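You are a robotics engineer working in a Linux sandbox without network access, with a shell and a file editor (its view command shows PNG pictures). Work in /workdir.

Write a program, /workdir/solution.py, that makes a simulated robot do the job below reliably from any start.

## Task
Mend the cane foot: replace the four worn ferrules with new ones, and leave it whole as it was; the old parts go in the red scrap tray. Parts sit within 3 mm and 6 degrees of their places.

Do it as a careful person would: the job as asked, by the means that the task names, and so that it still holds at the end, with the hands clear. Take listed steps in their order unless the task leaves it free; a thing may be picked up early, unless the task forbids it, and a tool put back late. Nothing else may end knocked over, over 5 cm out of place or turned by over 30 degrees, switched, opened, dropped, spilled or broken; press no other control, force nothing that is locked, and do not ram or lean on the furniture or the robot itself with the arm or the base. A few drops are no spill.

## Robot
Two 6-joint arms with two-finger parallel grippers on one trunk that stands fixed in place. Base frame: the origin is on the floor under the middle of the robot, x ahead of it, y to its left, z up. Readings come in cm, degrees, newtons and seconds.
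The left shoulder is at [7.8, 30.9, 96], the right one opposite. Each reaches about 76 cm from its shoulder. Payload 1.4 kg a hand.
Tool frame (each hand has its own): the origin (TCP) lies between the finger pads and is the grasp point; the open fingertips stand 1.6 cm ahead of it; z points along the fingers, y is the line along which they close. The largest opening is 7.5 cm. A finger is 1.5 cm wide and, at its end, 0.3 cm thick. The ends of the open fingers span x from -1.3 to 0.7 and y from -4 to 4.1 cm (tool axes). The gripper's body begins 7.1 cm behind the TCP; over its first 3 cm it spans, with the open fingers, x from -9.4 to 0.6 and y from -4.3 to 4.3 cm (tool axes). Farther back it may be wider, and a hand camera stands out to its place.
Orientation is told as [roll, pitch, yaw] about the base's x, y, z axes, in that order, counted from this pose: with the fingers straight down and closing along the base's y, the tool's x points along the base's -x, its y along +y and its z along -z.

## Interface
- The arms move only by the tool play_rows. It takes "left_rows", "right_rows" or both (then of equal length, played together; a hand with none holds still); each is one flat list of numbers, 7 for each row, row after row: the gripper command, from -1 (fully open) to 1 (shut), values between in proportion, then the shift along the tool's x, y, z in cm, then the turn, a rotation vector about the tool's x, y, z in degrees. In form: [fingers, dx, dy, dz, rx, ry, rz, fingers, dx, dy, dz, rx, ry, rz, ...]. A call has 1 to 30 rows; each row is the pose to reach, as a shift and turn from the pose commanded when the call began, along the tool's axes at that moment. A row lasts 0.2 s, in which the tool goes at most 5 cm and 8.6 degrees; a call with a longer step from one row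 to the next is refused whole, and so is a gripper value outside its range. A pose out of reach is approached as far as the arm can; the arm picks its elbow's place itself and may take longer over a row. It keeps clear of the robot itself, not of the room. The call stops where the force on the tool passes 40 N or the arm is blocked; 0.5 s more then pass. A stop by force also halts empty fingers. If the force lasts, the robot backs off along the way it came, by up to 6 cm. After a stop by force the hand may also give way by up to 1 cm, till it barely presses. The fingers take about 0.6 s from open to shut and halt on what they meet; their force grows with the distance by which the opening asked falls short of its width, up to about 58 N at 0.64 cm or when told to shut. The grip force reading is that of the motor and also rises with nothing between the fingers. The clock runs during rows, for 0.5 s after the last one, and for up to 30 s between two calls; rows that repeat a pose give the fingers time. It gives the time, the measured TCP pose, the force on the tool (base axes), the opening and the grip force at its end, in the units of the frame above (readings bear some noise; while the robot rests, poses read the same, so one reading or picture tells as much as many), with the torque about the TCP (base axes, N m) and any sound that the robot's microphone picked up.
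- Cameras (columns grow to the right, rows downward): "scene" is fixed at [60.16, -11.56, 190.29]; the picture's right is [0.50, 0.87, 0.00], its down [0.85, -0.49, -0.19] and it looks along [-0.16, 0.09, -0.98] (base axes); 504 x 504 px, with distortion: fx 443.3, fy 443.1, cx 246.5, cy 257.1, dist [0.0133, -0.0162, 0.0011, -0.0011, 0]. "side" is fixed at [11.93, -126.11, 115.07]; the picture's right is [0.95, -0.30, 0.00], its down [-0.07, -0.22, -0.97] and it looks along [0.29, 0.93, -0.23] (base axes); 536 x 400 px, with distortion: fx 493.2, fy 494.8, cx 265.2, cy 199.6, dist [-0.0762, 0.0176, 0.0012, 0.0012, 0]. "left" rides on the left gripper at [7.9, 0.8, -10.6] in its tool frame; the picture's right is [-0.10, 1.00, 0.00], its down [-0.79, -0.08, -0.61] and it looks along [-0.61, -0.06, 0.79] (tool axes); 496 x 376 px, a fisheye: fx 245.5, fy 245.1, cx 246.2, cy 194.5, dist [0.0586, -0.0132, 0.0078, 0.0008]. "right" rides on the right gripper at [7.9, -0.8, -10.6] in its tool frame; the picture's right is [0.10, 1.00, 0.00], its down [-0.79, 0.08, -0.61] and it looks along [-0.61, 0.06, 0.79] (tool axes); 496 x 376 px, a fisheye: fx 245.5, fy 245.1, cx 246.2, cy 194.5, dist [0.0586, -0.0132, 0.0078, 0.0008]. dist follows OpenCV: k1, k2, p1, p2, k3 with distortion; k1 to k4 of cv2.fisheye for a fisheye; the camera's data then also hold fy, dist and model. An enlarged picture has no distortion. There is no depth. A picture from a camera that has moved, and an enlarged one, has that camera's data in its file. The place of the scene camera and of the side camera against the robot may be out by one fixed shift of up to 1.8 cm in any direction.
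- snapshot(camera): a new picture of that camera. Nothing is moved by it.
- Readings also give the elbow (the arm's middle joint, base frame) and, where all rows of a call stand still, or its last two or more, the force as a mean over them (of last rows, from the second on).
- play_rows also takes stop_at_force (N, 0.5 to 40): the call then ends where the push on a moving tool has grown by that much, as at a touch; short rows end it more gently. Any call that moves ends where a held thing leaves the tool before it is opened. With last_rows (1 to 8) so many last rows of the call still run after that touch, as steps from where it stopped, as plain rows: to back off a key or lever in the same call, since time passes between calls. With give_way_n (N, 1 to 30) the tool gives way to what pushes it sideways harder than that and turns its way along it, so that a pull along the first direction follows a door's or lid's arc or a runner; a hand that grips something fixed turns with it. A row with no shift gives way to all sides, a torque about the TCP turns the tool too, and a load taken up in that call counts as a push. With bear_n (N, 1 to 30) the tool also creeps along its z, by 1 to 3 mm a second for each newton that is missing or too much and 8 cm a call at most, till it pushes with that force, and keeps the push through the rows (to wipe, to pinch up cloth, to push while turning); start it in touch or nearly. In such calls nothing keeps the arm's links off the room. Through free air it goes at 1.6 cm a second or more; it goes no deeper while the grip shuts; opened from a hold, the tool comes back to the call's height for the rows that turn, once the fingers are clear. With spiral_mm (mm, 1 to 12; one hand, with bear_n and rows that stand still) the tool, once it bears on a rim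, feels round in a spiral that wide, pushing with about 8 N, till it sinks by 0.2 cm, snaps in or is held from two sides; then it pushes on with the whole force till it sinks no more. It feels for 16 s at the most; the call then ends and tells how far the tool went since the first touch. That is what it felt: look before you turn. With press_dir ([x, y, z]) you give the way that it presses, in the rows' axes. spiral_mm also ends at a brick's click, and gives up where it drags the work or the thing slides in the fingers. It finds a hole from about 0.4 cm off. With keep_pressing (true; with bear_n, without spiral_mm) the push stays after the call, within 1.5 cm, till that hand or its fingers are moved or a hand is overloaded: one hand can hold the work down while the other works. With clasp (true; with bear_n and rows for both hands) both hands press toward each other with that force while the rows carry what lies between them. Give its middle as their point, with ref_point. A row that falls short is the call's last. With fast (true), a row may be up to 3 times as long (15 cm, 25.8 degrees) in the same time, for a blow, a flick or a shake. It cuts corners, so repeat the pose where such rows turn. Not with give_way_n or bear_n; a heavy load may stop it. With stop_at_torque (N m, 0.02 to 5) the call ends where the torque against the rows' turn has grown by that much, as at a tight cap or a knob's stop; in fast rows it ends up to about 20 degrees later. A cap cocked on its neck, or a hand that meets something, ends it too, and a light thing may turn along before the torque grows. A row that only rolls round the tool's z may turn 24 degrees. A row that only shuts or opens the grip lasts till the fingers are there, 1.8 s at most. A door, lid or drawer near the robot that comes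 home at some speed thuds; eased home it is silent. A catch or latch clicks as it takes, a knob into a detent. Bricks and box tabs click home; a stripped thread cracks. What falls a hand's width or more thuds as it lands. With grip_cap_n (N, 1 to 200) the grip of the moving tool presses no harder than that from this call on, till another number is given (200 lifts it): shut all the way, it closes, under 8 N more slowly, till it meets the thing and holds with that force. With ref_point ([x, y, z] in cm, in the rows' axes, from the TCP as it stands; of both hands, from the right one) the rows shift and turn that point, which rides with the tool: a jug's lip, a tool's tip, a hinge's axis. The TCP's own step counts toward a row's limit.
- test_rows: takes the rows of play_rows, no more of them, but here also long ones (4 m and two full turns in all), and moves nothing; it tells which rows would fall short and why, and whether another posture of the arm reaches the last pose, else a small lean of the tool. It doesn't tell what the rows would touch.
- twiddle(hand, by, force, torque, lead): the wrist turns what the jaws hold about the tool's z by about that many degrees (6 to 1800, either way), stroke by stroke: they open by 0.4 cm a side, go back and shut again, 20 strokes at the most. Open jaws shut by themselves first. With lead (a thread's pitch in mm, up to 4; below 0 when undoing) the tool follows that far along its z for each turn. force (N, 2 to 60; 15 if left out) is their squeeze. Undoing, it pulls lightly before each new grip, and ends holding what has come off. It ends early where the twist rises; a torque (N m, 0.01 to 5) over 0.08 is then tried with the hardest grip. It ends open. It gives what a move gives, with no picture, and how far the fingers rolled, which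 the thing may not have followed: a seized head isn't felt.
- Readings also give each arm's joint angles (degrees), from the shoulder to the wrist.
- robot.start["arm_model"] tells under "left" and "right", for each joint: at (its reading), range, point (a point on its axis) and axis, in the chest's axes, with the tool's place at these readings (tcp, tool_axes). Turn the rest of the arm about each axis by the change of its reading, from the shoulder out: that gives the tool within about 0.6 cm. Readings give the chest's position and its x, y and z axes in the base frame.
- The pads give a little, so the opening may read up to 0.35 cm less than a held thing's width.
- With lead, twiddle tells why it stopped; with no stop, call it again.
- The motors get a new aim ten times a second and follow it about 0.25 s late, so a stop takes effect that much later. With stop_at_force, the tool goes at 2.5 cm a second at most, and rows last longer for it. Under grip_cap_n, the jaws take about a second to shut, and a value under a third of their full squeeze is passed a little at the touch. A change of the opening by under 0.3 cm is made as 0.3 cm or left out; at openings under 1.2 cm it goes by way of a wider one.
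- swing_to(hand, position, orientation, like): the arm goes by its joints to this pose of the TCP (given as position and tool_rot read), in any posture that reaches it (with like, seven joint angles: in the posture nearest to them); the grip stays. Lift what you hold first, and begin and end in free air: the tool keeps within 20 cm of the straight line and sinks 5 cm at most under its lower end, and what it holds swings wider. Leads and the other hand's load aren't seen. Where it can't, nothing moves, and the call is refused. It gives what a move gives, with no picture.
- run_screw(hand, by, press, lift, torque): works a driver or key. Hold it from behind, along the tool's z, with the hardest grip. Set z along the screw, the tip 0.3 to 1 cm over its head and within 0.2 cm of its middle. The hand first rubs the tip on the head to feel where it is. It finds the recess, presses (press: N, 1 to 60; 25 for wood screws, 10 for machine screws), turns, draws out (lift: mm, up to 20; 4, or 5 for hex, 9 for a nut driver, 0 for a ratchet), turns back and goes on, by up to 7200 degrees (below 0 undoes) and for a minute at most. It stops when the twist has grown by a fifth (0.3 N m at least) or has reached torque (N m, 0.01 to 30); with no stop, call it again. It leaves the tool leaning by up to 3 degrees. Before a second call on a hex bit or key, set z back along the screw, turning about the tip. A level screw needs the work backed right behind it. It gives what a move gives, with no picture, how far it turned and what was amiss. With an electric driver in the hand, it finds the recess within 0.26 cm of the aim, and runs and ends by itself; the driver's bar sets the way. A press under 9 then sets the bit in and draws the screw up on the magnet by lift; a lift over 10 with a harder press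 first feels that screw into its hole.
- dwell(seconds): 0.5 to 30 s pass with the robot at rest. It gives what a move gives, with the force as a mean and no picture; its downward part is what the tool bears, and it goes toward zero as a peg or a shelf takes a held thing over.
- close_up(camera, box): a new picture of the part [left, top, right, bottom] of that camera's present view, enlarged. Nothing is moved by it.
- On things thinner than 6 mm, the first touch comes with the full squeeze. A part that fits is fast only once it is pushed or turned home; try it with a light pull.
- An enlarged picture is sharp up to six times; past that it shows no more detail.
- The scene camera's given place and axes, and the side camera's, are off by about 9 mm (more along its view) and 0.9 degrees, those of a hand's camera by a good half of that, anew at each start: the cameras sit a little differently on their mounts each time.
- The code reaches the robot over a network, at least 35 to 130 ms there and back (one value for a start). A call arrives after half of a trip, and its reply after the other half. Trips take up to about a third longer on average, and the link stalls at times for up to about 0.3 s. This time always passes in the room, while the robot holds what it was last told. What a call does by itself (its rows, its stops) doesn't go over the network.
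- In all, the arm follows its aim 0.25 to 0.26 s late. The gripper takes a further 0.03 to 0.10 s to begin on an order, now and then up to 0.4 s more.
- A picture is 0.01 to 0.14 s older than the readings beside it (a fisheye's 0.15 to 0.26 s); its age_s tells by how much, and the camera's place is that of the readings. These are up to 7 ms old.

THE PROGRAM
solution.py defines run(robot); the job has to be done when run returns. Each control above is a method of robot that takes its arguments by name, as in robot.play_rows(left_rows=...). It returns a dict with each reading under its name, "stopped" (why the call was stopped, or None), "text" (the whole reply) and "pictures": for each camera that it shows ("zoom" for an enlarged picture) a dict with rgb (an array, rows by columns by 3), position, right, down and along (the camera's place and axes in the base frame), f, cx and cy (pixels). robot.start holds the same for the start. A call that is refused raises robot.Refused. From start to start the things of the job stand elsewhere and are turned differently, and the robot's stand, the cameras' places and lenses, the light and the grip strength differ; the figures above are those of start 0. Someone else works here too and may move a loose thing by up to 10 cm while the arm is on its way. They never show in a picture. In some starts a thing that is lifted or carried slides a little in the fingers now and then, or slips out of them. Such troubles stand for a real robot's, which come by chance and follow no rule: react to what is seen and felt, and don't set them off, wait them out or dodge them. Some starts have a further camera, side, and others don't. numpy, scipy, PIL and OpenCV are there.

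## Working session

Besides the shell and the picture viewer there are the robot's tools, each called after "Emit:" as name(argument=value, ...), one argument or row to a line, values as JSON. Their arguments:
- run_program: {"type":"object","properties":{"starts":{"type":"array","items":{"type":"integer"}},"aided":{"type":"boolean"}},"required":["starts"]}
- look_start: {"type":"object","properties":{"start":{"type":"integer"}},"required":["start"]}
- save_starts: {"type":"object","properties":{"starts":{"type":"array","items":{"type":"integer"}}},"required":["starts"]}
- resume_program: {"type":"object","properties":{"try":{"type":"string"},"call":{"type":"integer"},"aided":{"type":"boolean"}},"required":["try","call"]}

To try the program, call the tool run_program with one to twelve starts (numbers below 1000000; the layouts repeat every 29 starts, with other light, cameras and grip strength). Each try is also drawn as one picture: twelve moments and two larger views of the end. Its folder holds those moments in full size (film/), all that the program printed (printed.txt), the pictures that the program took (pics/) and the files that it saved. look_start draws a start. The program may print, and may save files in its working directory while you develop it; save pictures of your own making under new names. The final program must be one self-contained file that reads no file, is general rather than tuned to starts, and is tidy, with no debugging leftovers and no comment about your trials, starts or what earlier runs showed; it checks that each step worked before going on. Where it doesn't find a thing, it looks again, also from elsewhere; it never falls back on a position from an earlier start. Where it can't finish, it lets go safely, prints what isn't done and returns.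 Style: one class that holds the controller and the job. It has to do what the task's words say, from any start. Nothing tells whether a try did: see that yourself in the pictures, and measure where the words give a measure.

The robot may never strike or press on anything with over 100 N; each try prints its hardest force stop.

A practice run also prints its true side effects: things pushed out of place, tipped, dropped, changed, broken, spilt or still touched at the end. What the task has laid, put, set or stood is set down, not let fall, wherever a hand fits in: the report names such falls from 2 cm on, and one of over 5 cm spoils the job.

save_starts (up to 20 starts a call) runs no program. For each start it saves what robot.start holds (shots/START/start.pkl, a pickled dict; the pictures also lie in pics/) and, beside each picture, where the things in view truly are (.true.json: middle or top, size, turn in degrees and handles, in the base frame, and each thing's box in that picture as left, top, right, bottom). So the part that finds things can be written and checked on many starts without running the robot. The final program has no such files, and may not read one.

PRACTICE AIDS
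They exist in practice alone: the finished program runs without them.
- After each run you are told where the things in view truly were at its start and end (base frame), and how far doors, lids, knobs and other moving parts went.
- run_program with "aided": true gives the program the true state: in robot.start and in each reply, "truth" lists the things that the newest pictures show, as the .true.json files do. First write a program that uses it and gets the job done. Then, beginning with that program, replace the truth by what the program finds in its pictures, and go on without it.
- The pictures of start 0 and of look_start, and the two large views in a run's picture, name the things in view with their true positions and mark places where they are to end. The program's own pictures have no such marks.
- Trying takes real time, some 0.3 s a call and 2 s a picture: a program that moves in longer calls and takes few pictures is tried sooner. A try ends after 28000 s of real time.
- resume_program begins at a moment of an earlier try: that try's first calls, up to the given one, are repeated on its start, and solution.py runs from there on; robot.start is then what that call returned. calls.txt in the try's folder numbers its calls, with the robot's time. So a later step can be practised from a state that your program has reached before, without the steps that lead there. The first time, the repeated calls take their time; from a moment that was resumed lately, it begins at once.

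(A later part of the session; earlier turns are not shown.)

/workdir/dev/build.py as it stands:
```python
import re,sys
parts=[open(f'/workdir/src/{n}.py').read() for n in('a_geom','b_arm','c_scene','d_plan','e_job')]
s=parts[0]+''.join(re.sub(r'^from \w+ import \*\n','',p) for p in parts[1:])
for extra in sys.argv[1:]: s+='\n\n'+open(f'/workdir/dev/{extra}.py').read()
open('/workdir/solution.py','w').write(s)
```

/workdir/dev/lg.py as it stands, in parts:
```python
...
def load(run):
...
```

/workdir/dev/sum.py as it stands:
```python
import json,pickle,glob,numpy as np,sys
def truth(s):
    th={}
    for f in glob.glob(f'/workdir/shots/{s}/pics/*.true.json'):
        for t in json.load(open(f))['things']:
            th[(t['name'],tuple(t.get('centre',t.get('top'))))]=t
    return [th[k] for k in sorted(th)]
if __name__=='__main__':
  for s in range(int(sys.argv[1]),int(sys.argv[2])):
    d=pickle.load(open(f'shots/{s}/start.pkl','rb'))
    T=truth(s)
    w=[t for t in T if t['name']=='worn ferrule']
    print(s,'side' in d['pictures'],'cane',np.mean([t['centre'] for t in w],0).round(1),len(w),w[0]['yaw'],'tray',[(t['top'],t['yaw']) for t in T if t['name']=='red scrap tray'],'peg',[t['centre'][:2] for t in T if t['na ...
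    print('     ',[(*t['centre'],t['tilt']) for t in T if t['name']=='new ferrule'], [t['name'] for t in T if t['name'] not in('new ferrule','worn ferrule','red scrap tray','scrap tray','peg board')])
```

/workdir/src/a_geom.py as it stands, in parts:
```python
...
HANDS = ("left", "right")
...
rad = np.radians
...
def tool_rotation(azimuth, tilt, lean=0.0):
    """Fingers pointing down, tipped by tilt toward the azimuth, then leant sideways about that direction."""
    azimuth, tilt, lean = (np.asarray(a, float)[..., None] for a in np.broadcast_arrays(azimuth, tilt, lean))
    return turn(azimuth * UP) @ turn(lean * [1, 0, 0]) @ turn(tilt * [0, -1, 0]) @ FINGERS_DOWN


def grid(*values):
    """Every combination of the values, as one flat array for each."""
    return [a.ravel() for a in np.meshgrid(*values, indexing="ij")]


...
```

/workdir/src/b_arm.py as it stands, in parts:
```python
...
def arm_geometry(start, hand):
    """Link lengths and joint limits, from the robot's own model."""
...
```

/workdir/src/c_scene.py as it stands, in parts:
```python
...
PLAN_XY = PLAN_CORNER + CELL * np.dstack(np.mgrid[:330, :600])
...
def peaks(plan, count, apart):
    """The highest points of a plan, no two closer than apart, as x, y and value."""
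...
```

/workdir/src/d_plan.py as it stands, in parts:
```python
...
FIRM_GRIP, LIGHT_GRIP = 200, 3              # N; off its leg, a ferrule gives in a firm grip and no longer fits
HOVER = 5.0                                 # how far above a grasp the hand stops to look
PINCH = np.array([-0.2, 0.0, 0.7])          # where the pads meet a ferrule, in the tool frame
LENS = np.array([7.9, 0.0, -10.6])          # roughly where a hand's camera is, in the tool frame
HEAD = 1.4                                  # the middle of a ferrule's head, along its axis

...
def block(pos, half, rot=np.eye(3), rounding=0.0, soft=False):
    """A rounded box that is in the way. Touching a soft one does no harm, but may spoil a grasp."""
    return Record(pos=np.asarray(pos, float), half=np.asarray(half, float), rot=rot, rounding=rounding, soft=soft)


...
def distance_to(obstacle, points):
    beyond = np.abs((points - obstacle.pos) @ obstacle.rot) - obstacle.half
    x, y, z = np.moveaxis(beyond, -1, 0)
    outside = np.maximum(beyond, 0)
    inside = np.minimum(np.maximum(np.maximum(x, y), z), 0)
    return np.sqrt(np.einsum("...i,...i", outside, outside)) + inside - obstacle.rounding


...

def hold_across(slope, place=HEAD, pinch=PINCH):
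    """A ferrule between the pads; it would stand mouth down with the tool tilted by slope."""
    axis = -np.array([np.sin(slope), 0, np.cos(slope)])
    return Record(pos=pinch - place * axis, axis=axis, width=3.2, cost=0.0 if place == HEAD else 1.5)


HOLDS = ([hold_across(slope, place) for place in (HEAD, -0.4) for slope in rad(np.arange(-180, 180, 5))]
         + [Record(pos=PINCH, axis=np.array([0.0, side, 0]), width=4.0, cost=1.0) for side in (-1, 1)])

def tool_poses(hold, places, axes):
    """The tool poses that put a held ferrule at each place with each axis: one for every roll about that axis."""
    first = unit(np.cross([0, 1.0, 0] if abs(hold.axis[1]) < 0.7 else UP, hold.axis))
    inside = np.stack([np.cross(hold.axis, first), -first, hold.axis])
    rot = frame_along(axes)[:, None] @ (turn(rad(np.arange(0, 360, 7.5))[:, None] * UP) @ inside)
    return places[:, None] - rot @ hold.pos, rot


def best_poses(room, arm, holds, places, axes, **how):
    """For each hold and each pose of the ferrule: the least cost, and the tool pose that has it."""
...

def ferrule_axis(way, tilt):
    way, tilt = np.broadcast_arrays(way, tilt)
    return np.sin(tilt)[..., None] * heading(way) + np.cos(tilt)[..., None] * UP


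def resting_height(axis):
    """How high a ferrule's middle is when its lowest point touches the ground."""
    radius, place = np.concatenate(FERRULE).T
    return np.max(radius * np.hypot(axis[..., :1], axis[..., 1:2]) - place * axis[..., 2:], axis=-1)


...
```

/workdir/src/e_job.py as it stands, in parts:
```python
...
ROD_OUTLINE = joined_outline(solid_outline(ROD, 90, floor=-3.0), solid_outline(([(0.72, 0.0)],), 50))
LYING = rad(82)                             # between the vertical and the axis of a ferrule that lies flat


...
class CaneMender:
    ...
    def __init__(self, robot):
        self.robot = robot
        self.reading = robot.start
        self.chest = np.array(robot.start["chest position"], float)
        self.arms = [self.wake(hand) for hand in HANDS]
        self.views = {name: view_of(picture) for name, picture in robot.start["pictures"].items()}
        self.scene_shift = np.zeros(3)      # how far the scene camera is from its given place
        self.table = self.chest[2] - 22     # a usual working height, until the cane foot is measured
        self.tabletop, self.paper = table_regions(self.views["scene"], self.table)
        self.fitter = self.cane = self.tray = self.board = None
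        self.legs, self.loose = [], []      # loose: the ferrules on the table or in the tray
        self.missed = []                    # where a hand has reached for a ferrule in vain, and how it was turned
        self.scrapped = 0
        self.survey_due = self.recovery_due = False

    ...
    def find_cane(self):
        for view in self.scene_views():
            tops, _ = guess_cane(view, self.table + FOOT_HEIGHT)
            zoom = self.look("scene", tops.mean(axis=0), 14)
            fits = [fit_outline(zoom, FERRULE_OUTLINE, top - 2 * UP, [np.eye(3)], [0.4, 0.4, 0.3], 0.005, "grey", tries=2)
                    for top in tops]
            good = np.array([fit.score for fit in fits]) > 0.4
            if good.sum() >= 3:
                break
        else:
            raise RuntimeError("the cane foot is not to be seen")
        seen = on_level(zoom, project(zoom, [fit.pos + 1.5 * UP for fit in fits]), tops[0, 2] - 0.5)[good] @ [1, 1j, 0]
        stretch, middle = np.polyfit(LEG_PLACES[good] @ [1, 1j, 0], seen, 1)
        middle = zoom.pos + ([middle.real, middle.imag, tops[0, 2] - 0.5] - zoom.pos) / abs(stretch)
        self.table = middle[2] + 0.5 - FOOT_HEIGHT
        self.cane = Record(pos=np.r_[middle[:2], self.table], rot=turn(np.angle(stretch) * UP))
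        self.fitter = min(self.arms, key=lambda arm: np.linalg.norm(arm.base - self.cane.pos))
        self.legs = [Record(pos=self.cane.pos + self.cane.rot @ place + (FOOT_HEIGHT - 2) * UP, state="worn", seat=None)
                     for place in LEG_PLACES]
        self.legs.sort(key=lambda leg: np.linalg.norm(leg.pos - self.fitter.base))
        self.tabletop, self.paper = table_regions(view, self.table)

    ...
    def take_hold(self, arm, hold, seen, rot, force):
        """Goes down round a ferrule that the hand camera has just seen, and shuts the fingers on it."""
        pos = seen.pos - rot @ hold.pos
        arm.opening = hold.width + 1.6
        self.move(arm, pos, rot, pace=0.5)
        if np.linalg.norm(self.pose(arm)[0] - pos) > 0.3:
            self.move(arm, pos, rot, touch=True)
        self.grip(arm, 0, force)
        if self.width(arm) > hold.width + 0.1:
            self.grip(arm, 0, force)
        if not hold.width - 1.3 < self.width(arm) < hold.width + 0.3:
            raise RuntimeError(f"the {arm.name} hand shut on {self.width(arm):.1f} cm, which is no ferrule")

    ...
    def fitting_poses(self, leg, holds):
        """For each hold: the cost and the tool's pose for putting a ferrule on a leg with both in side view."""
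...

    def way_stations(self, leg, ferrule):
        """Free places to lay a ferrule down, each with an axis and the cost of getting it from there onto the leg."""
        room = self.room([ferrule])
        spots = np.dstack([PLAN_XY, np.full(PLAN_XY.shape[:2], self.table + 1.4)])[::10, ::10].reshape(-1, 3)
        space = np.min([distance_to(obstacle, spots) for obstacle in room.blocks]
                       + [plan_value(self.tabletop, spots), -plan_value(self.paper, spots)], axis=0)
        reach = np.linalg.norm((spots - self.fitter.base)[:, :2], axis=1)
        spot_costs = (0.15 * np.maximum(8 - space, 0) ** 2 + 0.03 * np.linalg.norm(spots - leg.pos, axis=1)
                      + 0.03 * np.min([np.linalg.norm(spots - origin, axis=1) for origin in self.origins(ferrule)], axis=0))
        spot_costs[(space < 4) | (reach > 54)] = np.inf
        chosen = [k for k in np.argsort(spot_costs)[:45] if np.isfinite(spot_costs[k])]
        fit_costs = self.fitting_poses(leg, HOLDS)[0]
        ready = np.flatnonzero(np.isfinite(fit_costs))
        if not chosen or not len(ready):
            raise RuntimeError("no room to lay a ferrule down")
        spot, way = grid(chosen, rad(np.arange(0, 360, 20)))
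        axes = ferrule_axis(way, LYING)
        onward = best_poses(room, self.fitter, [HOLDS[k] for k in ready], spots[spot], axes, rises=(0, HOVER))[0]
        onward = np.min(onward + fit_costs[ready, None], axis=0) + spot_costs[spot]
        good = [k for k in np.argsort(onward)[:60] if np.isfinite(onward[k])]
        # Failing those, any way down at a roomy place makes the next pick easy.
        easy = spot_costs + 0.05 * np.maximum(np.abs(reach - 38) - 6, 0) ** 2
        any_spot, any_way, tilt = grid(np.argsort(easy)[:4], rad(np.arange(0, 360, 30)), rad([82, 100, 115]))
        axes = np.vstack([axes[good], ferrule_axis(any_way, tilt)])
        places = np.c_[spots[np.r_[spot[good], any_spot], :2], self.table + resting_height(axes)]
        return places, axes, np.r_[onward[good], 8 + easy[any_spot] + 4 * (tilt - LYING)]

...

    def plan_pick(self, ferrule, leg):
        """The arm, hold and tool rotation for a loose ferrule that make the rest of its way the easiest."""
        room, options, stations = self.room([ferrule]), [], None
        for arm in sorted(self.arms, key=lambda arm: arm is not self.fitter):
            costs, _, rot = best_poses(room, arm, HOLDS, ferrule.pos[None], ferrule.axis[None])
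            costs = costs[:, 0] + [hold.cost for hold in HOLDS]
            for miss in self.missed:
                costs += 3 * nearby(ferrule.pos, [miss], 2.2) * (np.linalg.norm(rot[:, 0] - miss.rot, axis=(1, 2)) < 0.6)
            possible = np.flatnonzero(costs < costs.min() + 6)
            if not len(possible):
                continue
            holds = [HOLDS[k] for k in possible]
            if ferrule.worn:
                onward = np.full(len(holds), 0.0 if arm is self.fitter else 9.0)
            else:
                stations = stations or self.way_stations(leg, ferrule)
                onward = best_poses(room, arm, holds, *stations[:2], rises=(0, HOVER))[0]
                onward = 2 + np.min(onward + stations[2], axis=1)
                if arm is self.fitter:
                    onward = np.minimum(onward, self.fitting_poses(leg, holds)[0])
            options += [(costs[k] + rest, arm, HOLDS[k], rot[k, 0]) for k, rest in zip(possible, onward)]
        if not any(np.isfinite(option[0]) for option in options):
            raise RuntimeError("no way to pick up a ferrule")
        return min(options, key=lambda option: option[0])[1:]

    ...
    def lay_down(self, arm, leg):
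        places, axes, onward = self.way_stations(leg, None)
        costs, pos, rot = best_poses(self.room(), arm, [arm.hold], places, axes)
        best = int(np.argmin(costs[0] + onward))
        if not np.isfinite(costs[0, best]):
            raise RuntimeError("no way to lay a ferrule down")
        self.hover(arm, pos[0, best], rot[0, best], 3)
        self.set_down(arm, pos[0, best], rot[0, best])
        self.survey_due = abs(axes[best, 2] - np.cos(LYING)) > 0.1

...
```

```bash
cd /workdir && sed -n '213,262p' /tmp/mock_1.txt; echo; grep -n -E "^(fetch|survey|Trouble|lay_down|put_on|press_home|   loose|   ->)" /tmp/mock_12.txt | head -24; python -c "
import sys;sys.path.insert(0,'dev')
from sum import truth
for t in truth(12): print(t)"
```

```text
fetch #176 t278 [51.98 53.39 75.94] [53.48 -4.8  84.86]
plan_pick #176 t278 [51.98 53.39 75.94] [53.48 -4.8  84.86]
   -> left hold [ 0.95  0.   -0.1 ] [-0.82 -0.    0.57] cpu 0.5
    177 t281 r at [ 21.27 -45.34 102.61] t 18 az -45 miss [-0.05 -0.02  0.03] F [0.0, 0.0, 0.0] w 5.0
    178 t284 l at [52.61 53.62 81.4 ] t 43 az 16 miss [-0.1   0.02 -0.11] F [0.0, 0.0, 0.0] w 7.5
      loose#179 0.99 at [53.68 55.11 76.  ] d [1.7  1.73 0.06] axis [0.96 0.24 0.17]
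    180 t286 l at [54.47 55.22 76.64] t 45 az 14 miss [ 0.07 -0.07  0.05] F [0.0, 0.0, 0.0] w 4.8
    182 t289 l at [54.3  55.29 81.53] t 45 az 14 miss [-0.12 -0.03 -0.11] F [0.0, 0.0, 0.0] w 3.04
lay_down #182 t289 [53.48 -4.8  84.86]
    183 t294 l at [44.68 -0.75 79.61] t 43 az -120 miss [ 0.06 -0.09  0.11] F [0.0, 0.0, 0.0] w 3.04
    184 t296 l at [44.57 -0.69 76.3 ] t 43 az -120 miss [-0.05 -0.03 -0.  ] F [0.0, 0.0, 0.0] w 3.04 touch
    186 t298 l at [44.66 -0.74 82.32] t 43 az -120 miss [ 0.09 -0.05  0.02] F [0.0, 0.0, 0.0] w 4.2
fetch #186 t298 [45.    0.   75.93] [53.48 -4.8  84.86]
plan_pick #186 t298 [45.    0.   75.93] [53.48 -4.8  84.86]
   -> left hold [-1.59  0.    0.58] [ 1.   -0.    0.09] cpu 0.5
    188 t306 l at [44.29 -1.21 81.83] t -13 az 60 miss [ 0.    0.02 -0.02] F [0.0, 0.0, 0.0] w 7.5
      loose#189 0.35 at [44.89  0.26 75.92] d [-0.11  0.26 -0.01] axis [-0.59 -0.8   0.15]
Trouble: a ferrule is not where it was seen
recover #189 t306
    190 t308 l at [44.33 -1.24 85.86] t -13 az 60 miss [ 0.04 -0.03  0.03] F [0.0, 0.0, 0.0] w 7.5 touch
survey #190 t308
    191 t312 l at [ 21.35  45.31 102.6 ] t 18 az 45 miss [ 0.03 -0.    0.02] F [0.0, 0.0, 0.0] w 7.5
      tray#192 namespace(pos=array([ 57.73, -27.38,  74.46]), yaw=np.float64(0.24517252063731926), share=0.8363970588235294)
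      leg new
      leg new
      leg new
      leg bare
      loose#194 1.00 at [43.09 -0.25 76.25] d [0.09 0.08 0.29] axis [-0.47 -0.87  0.14]
   loose [([43.1, -0.3, 75.9], 'new'), ([51.9, -30.9, 76.9], 'worn'), ([57.3, -29.5, 77.0], 'worn'), ([62.7, -28.2, 77.1], 'worn'), ([52.3, -24.6, 77.2], 'worn')] tray [ 57.73 -27.38  74.46] board [51.   42.   74.46]
fetch #194 t312 [43.08 -0.29 75.93] [53.48 -4.8  84.86]
plan_pick #194 t312 [43.08 -0.29 75.93] [53.48 -4.8  84.86]
   -> left hold [-1.41  0.    0.  ] [ 0.87 -0.    0.5 ] cpu 0.5
    195 t316 l at [42.45 -1.19 81.71] t -38 az 62 miss [-0.11  0.08 -0.09] F [0.0, 0.0, 0.0] w 7.5
      loose#196 0.74 at [45.03  0.45 75.4 ] d [ 1.94  0.74 -0.53] axis [-0.5  -0.86  0.11]
    197 t318 l at [44.59 -0.54 76.36] t -36 az 60 miss [ 0.14 -0.01  0.12] F [0.0, 0.0, 0.0] w 4.8
    199 t320 l at [44.75 -0.34 81.42] t -36 az 60 miss [0.16 0.18 0.08] F [0.0, 0.0, 0.0] w 3.04
lay_down #199 t320 [53.48 -4.8  84.86]
    200 t321 l at [44.43 -0.97 79.75] t -38 az 60 miss [-0.01 -0.01 -0.05] F [0.0, 0.0, 0.0] w 3.04
    201 t323 l at [44.43 -1.03 76.58] t -38 az 60 miss [-0.01 -0.07 -0.02] F [0.0, 0.0, 0.0] w 3.04 touch
    203 t326 l at [44.37 -1.06 82.56] t -38 az 60 miss [-0.06 -0.03 -0.02] F [0.0, 0.0, 0.0] w 4.2
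fetch #203 t326 [45.    0.   75.93] [53.48 -4.8  84.86]
plan_pick #203 t326 [45.    0.   75.93] [53.48 -4.8  84.86]
   -> left hold [ 0.95  0.   -0.1 ] [-0.82 -0.    0.57] cpu 0.5
    205 t333 l at [44.59 -0.62 81.51] t 43 az -120 miss [-0.03  0.04  0.01] F [0.0, 0.0, 0.0] w 7.5
      loose#206 0.99 at [45.57 -0.68 75.47] d [ 0.57 -0.68 -0.46] axis [-0.46 -0.88  0.13]
    207 t335 l at [45.17 -1.34 75.98] t 43 az -118 miss [-0.04  0.02 -0.06] F [0.0, 0.0, 0.0] w 4.8
    209 t338 l at [45.19 -1.35 81.05] t 43 az -118 miss [ 0.02 -0.01  0.07] F [0.0, 0.0, 0.0] w 3.04
lay_down #209 t338 [53.48 -4.8  84.86]
    210 t339 l at [44.69 -0.72 79.51] t 43 az -120 miss [ 0.07 -0.06  0.01] F [0.0, 0.0, 0.0] w 3.04
    211 t340 l at [44.63 -0.69 76.36] t 43 az -120 miss [ 0.01 -0.03  0.06] F [0.0, 0.0, 0.0] w 3.04 touch

61:survey #52 t81
75:   loose [([45.4, 24.6, 75.7], 'new'), ([63.1, 4.0, 75.1], 'new'), ([46.3, 5.1, 75.1], 'new'), ([43.7, 45.5, 75.1], 'new'), ([55.1, -40.7, 76.2], 'worn'), ([60.1, -38.5, 76.3], 'worn'), ([50.0, -38.5, 76.1], 'worn'), ([62.0, -43.6, 76.3], 'worn')] tray [ 56.78 -39.23  73.65] board [53.   30.   73.65]
76:fetch #61 t84 [46.3   5.06 75.12] [ 41.81 -30.94  84.05]
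78:   -> left hold [-1.52  0.    1.18] [ 0.94 -0.   -0.34] cpu 1.3
83:lay_down #66 t92 [ 41.81 -30.94  84.05]
87:fetch #70 t101 [45.    0.   75.12] [ 41.81 -30.94  84.05]
89:   -> right hold [1.07 0.   1.29] [-0.91 -0.   -0.42] cpu 2.3
96:put_on #78 t118 [ 41.81 -30.94  84.05]
117:press_home #94 t139 [ 41.81 -30.94  84.05]
126:fetch #103 t152 [63.11  3.96 75.12] [ 41.81 -13.94  84.05]
128:Trouble: no way to pick up a ferrule
131:survey #104 t153
145:   loose [([45.4, 24.6, 75.7], 'new'), ([63.1, 4.0, 75.1], 'new'), ([43.7, 45.5, 75.1], 'new'), ([49.9, -38.3, 75.7], 'worn'), ([55.2, -40.7, 76.2], 'worn'), ([60.2, -38.5, 76.3], 'worn'), ([62.0, -43.6, 76.3], 'worn')] tray [ 56.87 -39.23  73.65] board [53.   30.   73.65]
146:fetch #113 t155 [63.11  3.96 75.13] [ 41.81 -13.94  84.05]
148:Trouble: no way to pick up a ferrule
150:survey #113 t155
162:   loose [([45.4, 24.6, 75.7], 'new'), ([63.1, 4.0, 75.1], 'new'), ([43.7, 45.5, 75.1], 'new'), ([49.8, -38.3, 75.7], 'worn'), ([55.1, -40.7, 76.2], 'worn'), ([60.1, -38.5, 76.3], 'worn'), ([62.0, -43.6, 76.3], 'worn')] tray [ 56.8  -39.21  73.65] board [53.   30.   73.65]
163:fetch #120 t155 [63.11  3.96 75.13] [ 41.81 -13.94  84.05]
165:Trouble: no way to pick up a ferrule
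167:survey #120 t155
180:   loose [([45.4, 24.6, 75.7], 'new'), ([63.1, 4.0, 75.1], 'new'), ([43.7, 45.5, 75.1], 'new'), ([49.9, -38.3, 75.7], 'worn'), ([55.2, -40.7, 76.2], 'worn'), ([60.2, -38.5, 76.3], 'worn'), ([62.0, -43.6, 76.3], 'worn')] tray [ 56.87 -39.23  73.65] board [53.   30.   73.65]
181:fetch #129 t155 [63.11  3.96 75.12] [ 41.81 -13.94  84.05]
183:Trouble: no way to pick up a ferrule
185:survey #129 t155
{'name': 'new ferrule', 'centre': [44.4, 44.6, 75.4], 'size': [3.2, 3.2, 4.0], 'yaw': 148.0, 'tilt': 82, 'foot_top_z': [73.3, 77.5], 'box': [417, 157, 438, 178]}
{'name': 'new ferrule', 'centre': [46.1, 23.8, 76.0], 'size': [3.2, 3.2, 4.0], 'yaw': -128.0, 'tilt': 180, 'foot_top_z': [74.0, 78.0], 'box': [328, 172, 348, 196]}
{'name': 'new ferrule', 'centre': [47.0, 4.4, 75.4], 'size': [3.2, 3.2, 4.0], 'yaw': -73.0, 'tilt': 82, 'foot_top_z': [73.0, 77.8], 'box': [228, 185, 245, 209]}
{'name': 'new ferrule', 'centre': [63.8, 3.3, 75.4], 'size': [3.2, 3.2, 4.0], 'yaw': -136.0, 'tilt': 82, 'foot_top_z': [73.3, 77.5], 'box': [233, 248, 251, 262]}
{'name': 'peg board', 'centre': [53.5, 29.1, 75.3], 'size': [12.5, 12.5, 2.6], 'yaw': -59.0, 'tilt': 0, 'foot_top_z': [74.0, 76.6], 'box': [330, 171, 388, 227]}
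{'name': 'red scrap tray', 'top': [57.9, -40.0, 74.4], 'size': [14.0, 19.0], 'yaw': -114.0}
{'name': 'worn ferrule', 'centre': [42.5, -31.5, 84.4], 'size': [3.2, 3.2, 4.0], 'yaw': -90.0, 'tilt': 0, 'foot_top_z': [82.4, 86.4], 'box': [35, 214, 59, 240]}
{'name': 'worn ferrule', 'centre': [42.5, -14.5, 84.4], 'size': [3.2, 3.2, 4.0], 'yaw': -90.0, 'tilt': 0, 'foot_top_z': [82.4, 86.4], 'box': [106, 207, 131, 236]}
{'name': 'worn ferrule', 'centre': [54.5, -31.5, 84.4], 'size': [3.2, 3.2, 4.0], 'yaw': -90.0, 'tilt': 0, 'foot_top_z': [82.4, 86.4], 'box': [67, 255, 88, 280]}
{'name': 'worn ferrule', 'centre': [54.5, -14.5, 84.4], 'size': [3.2, 3.2, 4.0], 'yaw': -90.0, 'tilt': 0, 'foot_top_z': [82.4, 86.4]}
```

```bash
cd /workdir && cat > dev/r1.py <<'EOF'
import sys,pickle,time
sys.path.insert(0,'/workdir/src');sys.path.insert(0,'/workdir/dev')
from e_job import *
from sum import truth
np.set_printoptions(suppress=True,linewidth=200,precision=1)
d=pickle.load(open('shots/12/start.pkl','rb'))
arm=arm_geometry(d,'left');print(arm.base,np.degrees(arm.limits),arm.links,arm.wrist,arm.shoulder)
room=Record(table=74.,paper=np.full(PLAN_XY.shape[:2],-50.),blocks=[block([0,0,-100],[1,1,1])])
ways=rad(np.arange(0,181,15))
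for r in (30,40,50,54,58,60,62,64,66,68,70,72):
    axes=ferrule_axis(ways,LYING);pl=np.tile(arm.base+[r,0,75.4],(len(ways),1))
    c,_,_=best_poses(room,arm,HOLDS,pl,axes)
    print(r,(c+np.array([h.cost for h in HOLDS])[:,None]).min(0))
far=[]
for n in range(29):
    d=pickle.load(open(f'shots/{n}/start.pkl','rb'));B=[arm_geometry(d,h).base for h in HANDS]
    far.append([n]+sorted(round(min(np.linalg.norm((np.array(t['centre'])-b)[:2]) for b in B)) for t in truth(n) if t['name']=='new ferrule'))
print(far)
EOF
python dev/r1.py
```

```text
[ 6. 30.  0.] [[-173.   -28.  -161.2 -101.8  -88.  -118. ]
 [ 148.   178.    11.8   74.2   88.   118. ]] [26.4 25.2  7.4] [ -4.4  -0.  -16.6] (2.0014195216010267+95.99j)
30 [0.  0.  0.  0.1 0.1 0.2 0.2 0.2 0.1 0.1 0.  0.  0. ]
40 [0.  0.  0.  0.1 0.1 0.2 0.2 0.2 0.1 0.1 0.  0.  0. ]
50 [0.  0.  0.  0.1 0.2 0.4 0.9 0.3 0.1 0.1 0.  0.  0. ]
54 [0.2 0.2 0.3 0.4 0.6 2.  2.8 2.  0.5 0.3 0.1 0.1 0.1]
58 [0.4 0.4 0.4 0.6 2.3 inf inf inf 1.6 0.5 0.3 0.3 0.3]
60 [0.5 0.5 0.5 1.8 3.5 inf inf inf 2.7 0.7 0.4 0.4 0.4]
62 [0.6 0.8 1.6 3.2 inf inf inf inf inf 1.4 0.6 0.5 0.4]
64 [1.9 2.1 3.2 inf inf inf inf inf inf 3.  0.8 0.6 0.5]
66 [3.3 inf inf inf inf inf inf inf inf inf 2.2 0.9 0.7]
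68 [inf inf inf inf inf inf inf inf inf inf inf 3.3 1.8]
70 [inf inf inf inf inf inf inf inf inf inf inf inf inf]
72 [inf inf inf inf inf inf inf inf inf inf inf inf inf]
[[0, 38, 43, 48, 62], [1, 39, 42, 47, 53], [2, 39, 42, 45, 55], [3, 44, 54, 54, 61], [4, 22, 23, 27, 37], [5, 38, 43, 45, 56], [6, 43, 44, 45, 55], [7, 35, 37, 55, 56], [8, 45, 47, 54, 58], [9, 43, 47, 53, 53], [10, 35, 50, 52, 56], [11, 32, 41, 49, 58], [12, 41, 41, 48, 64], [13, 40, 48, 53, 61], [14, 40, 47, 49, 56], [15, 21, 25, 32, 35], [16, 37, 43, 48, 50], [17, 38, 41, 46, 49], [18, 38, 49, 52, 56], [19, 36, 44, 52, 56], [20, 44, 51, 53, 54], [21, 37, 44, 44, 50], [22, 43, 49, 51, 57], [23, 38, 43, 53, 63], [24, 35, 44, 55, 61], [25, 39, 42, 48, 52], [26, 44, 46, 49, 51], [27, 34, 45, 50, 56], [28, 33, 43, 50, 54]]
```

```bash
cd /workdir && python - <<'EOF'
p='src/d_plan.py'; s=open(p).read()
old=s[s.index("HOLDS = ("):s.index("def tool_poses")]
new='''def hold_askew(way, tilt):
    """A lying ferrule end to end or aslant between the pads, for places where the hand can't turn far enough."""
    return Record(pos=PINCH + [0, 0, 0.2], axis=ferrule_axis(way, LYING) @ tool_rotation(0, tilt),
                  width=4.0 * abs(np.sin(way)) + 3.2 * abs(np.cos(way)), cost=1.5 + 3 * abs(np.sin(2 * way)))


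HEAD_HOLDS = [hold_across(slope) for slope in rad(np.arange(-180, 180, 5))]
HOLDS = (HEAD_HOLDS + [hold_across(slope, -0.4) for slope in rad(np.arange(-180, 180, 5))]
         + list(map(hold_askew, *grid(rad([-155, -115, -90, -65, -25, 25, 65, 90, 115, 155]), rad([5, 20, 35, 45])))))


'''
s=s.replace(old,new)
fa=s[s.index("def ferrule_axis"):s.index("def resting_height")]
s=s.replace(fa,"")
s=s.replace("def hold_across(",fa+"def hold_across(")
s=s.replace("HEAD = 1.4   ","LYING = rad(82)                             # between the vertical and the axis of a ferrule that lies flat\nHEAD = 1.4   ")
open(p,'w').write(s)

p='src/e_job.py'; s=open(p).read()
s=s.replace("LYING = rad(82)                             # between the vertical and the axis of a ferrule that lies flat\n","")
old=s[s.index("    def way_stations(self, leg, ferrule):"):s.index("    def plan_pick(")]
new='''    def way_stations(self, leg, ferrule=None):
        """Free places to lay a ferrule down, each with an axis and the cost of getting it from there onto the leg."""
        room = self.room([ferrule])
        spots = np.dstack([PLAN_XY, np.full(PLAN_XY.shape[:2], self.table + 1.4)])
        space = np.min([distance_to(obstacle, spots) for obstacle in room.blocks] + [self.tabletop, -self.paper], axis=0)
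        reaches = [np.linalg.norm(PLAN_XY - arm.base[:2], axis=2) for arm in (self.fitter, self.helper)]
        bother = (0.1 * np.maximum(8 - space, 0) ** 2 + 0.02 * np.linalg.norm(spots - leg.pos, axis=2)
                  + 0.01 * np.maximum(np.min(reaches, axis=0) - 44, 0) ** 2)
        usable = (space > 4) & (reaches[0] < 58)
        spots = np.vstack([peaks(np.where(usable & some, -bother, -9), 8, 5) for some in (reaches[1] < 56, reaches[1] >= 56)])
        spots = spots[spots[:, 2] > -8]
        if not len(spots):
            raise RuntimeError("no room to lay a ferrule down")
        spot, way = grid(np.arange(len(spots)), rad(np.arange(0, 360, 20)))
        axes, holds = ferrule_axis(way, LYING), HEAD_HOLDS[::2]
        places = np.c_[spots[spot, :2], self.table + resting_height(axes)]
        handling = np.array([best_poses(room, arm, holds, places, axes, rises=(0, HOVER))[0]
                             for arm in (self.fitter, self.helper)])
        onward = np.min(handling[0] + self.fitting_poses(leg, holds)[0][:, None], axis=0, initial=30) - spots[spot, 2]
        for _ in range(2):
            relayed = handling + RELAY + np.min(handling + onward, axis=2, keepdims=True)
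            onward = np.minimum(onward, relayed.min(axis=(0, 1)) - spots[spot, 2])
        # A ferrule that can't be laid flat is let go tilted, and sinks onto its side.
        best = np.argsort(onward + 4 * ((np.argsort(np.argsort(onward.reshape(len(spots), -1))).ravel()) // 3))[:100]
        station, tilt = grid(best, rad([82, 100, 115]))
        axes = ferrule_axis(way[station], tilt)
        return np.c_[places[station, :2], self.table + resting_height(axes)], axes, onward[station] + 10 * (tilt - LYING)

'''
s=s.replace(old,new)
s=s.replace("self.way_stations(leg, None)","self.way_stations(leg)")
s=s.replace("onward = 2 + np.min(onward + stations[2], axis=1)","onward = RELAY + np.min(onward + stations[2], axis=1)")
s=s.replace("for arm in sorted(self.arms, key=lambda arm: arm is not self.fitter):","for arm in (self.fitter, self.helper):")
s=s.replace("self.fitter = min(self.arms, key=lambda arm: np.linalg.norm(arm.base - self.cane.pos))","self.fitter, self.helper = sorted(self.arms, key=lambda arm: np.linalg.norm(arm.base - self.cane.pos))")
s=s.replace("self.fitter = self.cane = self.tray = self.board = None","self.fitter = self.helper = self.cane = self.tray = self.board = None")
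s=s.replace("if not hold.width - 1.3 < self.width(arm) < hold.width + 0.3:","if not 1.9 < self.width(arm) < hold.width + 0.3:")
open(p,'w').write(s)
p='src/d_plan.py'; s=open(p).read()
s=s.replace("HOVER = 5.0  ","RELAY = 3.0                                 # what laying a ferrule down and taking it anew adds to a plan's cost\nHOVER = 5.0  ")
open(p,'w').write(s)
EOF
python dev/r1.py | sed -n 3,14p
```

```text
30 [0.  0.  0.  0.1 0.1 0.2 0.2 0.2 0.1 0.1 0.  0.  0. ]
40 [0.  0.  0.  0.1 0.1 0.2 0.2 0.2 0.1 0.1 0.  0.  0. ]
50 [0.  0.  0.  0.1 0.2 0.4 0.9 0.3 0.1 0.1 0.  0.  0. ]
54 [0.2 0.2 0.3 0.4 0.6 1.8 1.7 1.8 0.5 0.3 0.1 0.1 0.1]
58 [0.4 0.4 0.4 0.6 2.2 2.1 2.1 2.1 1.6 0.5 0.3 0.3 0.3]
60 [0.5 0.5 0.5 1.8 2.3 2.1 2.1 2.1 2.3 0.7 0.4 0.4 0.4]
62 [0.6 0.8 1.6 3.2 2.4 2.3 2.3 2.3 2.4 1.4 0.6 0.5 0.4]
64 [1.9 2.1 3.2 5.7 3.6 2.5 2.4 2.5 3.5 3.  0.8 0.6 0.5]
66 [3.3 6.7 6.2 6.6 inf inf 3.5 5.9 5.8 6.7 2.2 0.9 0.7]
68 [inf inf inf inf inf inf inf inf inf inf inf 3.3 1.8]
70 [inf inf inf inf inf inf inf inf inf inf inf inf inf]
72 [inf inf inf inf inf inf inf inf inf inf inf inf inf]
```

```bash
cd /workdir && python - <<'EOF'
p='src/e_job.py'; s=open(p).read()
old=s[s.index("        best = np.argsort(onward + 4 * (("):s.index("    def plan_pick(")]
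new='''        best = np.argsort(onward.reshape(len(spots), -1))[:, :3] + np.flatnonzero(way == 0)[:, None]
        tilted, tilt = grid(best.ravel(), rad([100, 115]))
        station, tilt = np.r_[np.arange(len(spot)), tilted], np.r_[np.full(len(spot), LYING), tilt]
        axes = ferrule_axis(way[station], tilt)
        return np.c_[places[station, :2], self.table + resting_height(axes)], axes, onward[station] + 10 * (tilt - LYING)

'''
s=s.replace(old,new)
open(p,'w').write(s)
EOF
python dev/build.py dbg && (python dev/mock.py 1 0 & python dev/mock.py 12 4; wait); grep -h -- "->" /tmp/mock_{1,12}.txt | cut -c1-90
```

```text
1 fitted 4 scrap 4 t 337 wall 60 relays 4 gap (0.07, 'cane', 31) [] [] Done: four new ferrules are fitted, and the worn ones are in the scrap tray.
12 fitted 4 scrap 4 t 339 wall 66 relays 4 gap (0.07, 'cane', 14) ['rim 0.75', 'rim 0.76'] [] Done: four new ferrules are fitted, and the worn ones are in the scrap tray.
4 fitted 4 scrap 4 t 262 wall 48 relays 1 gap (-0.05, 'cane', 215) ['rim 0.21'] [] Done: four new ferrules are fitted, and the worn ones are in the scrap tray.
0 fitted 4 scrap 4 t 328 wall 57 relays 4 gap (-0.18, 'table', 219) ['fall -0.8', 'fall -0.9', 'fall -0.9'] [] Done: four new ferrules are fitted, and the worn ones are in the scrap tray.
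   -> right hold [-0.2  0.   0.9] [-0.08 -0.99 -0.11] cpu 3.2
   -> right hold [1.07 0.   1.29] [-0.91 -0.   -0.42] cpu 4.6
   -> left hold [-1.52  0.    1.18] [ 0.94 -0.   -0.34] cpu 2.2
   -> right hold [0.95 0.   1.5 ] [-0.82 -0.   -0.57] cpu 3.8
   -> left hold [-0.2  0.   0.9] [-0.01 -0.99 -0.14] cpu 2.7
   -> left hold [-1.58  0.    0.94] [ 0.98 -0.   -0.17] cpu 2.0
   -> right hold [0.95 0.   1.5 ] [-0.82 -0.   -0.57] cpu 3.9
   -> left hold [1.15 0.   0.34] [-0.97 -0.    0.26] cpu 1.9
   -> left hold [1.12 0.   0.22] [-0.94 -0.    0.34] cpu 1.4
   -> right hold [0.87 0.   1.6 ] [-0.77 -0.   -0.64] cpu 3.2
   -> right hold [-1.47  0.    1.29] [ 0.91 -0.   -0.42] cpu 4.8
   -> right hold [1.07 0.   1.29] [-0.91 -0.   -0.42] cpu 5.4
   -> left hold [-0.2  0.   0.9] [-0.08  0.99 -0.11] cpu 1.5
   -> right hold [0.95 0.   1.5 ] [-0.82 -0.   -0.57] cpu 4.3
   -> left hold [-0.43  0.    1.03] [-0.57 -0.    0.82] cpu 1.3
   -> right hold [1.07 0.   1.29] [-0.91 -0.   -0.42] cpu 4.6
   -> left hold [-1.52  0.    1.18] [ 0.94 -0.   -0.34] cpu 2.8
   -> right hold [1.01 0.   1.4 ] [-0.87 -0.   -0.5 ] cpu 5.3
```

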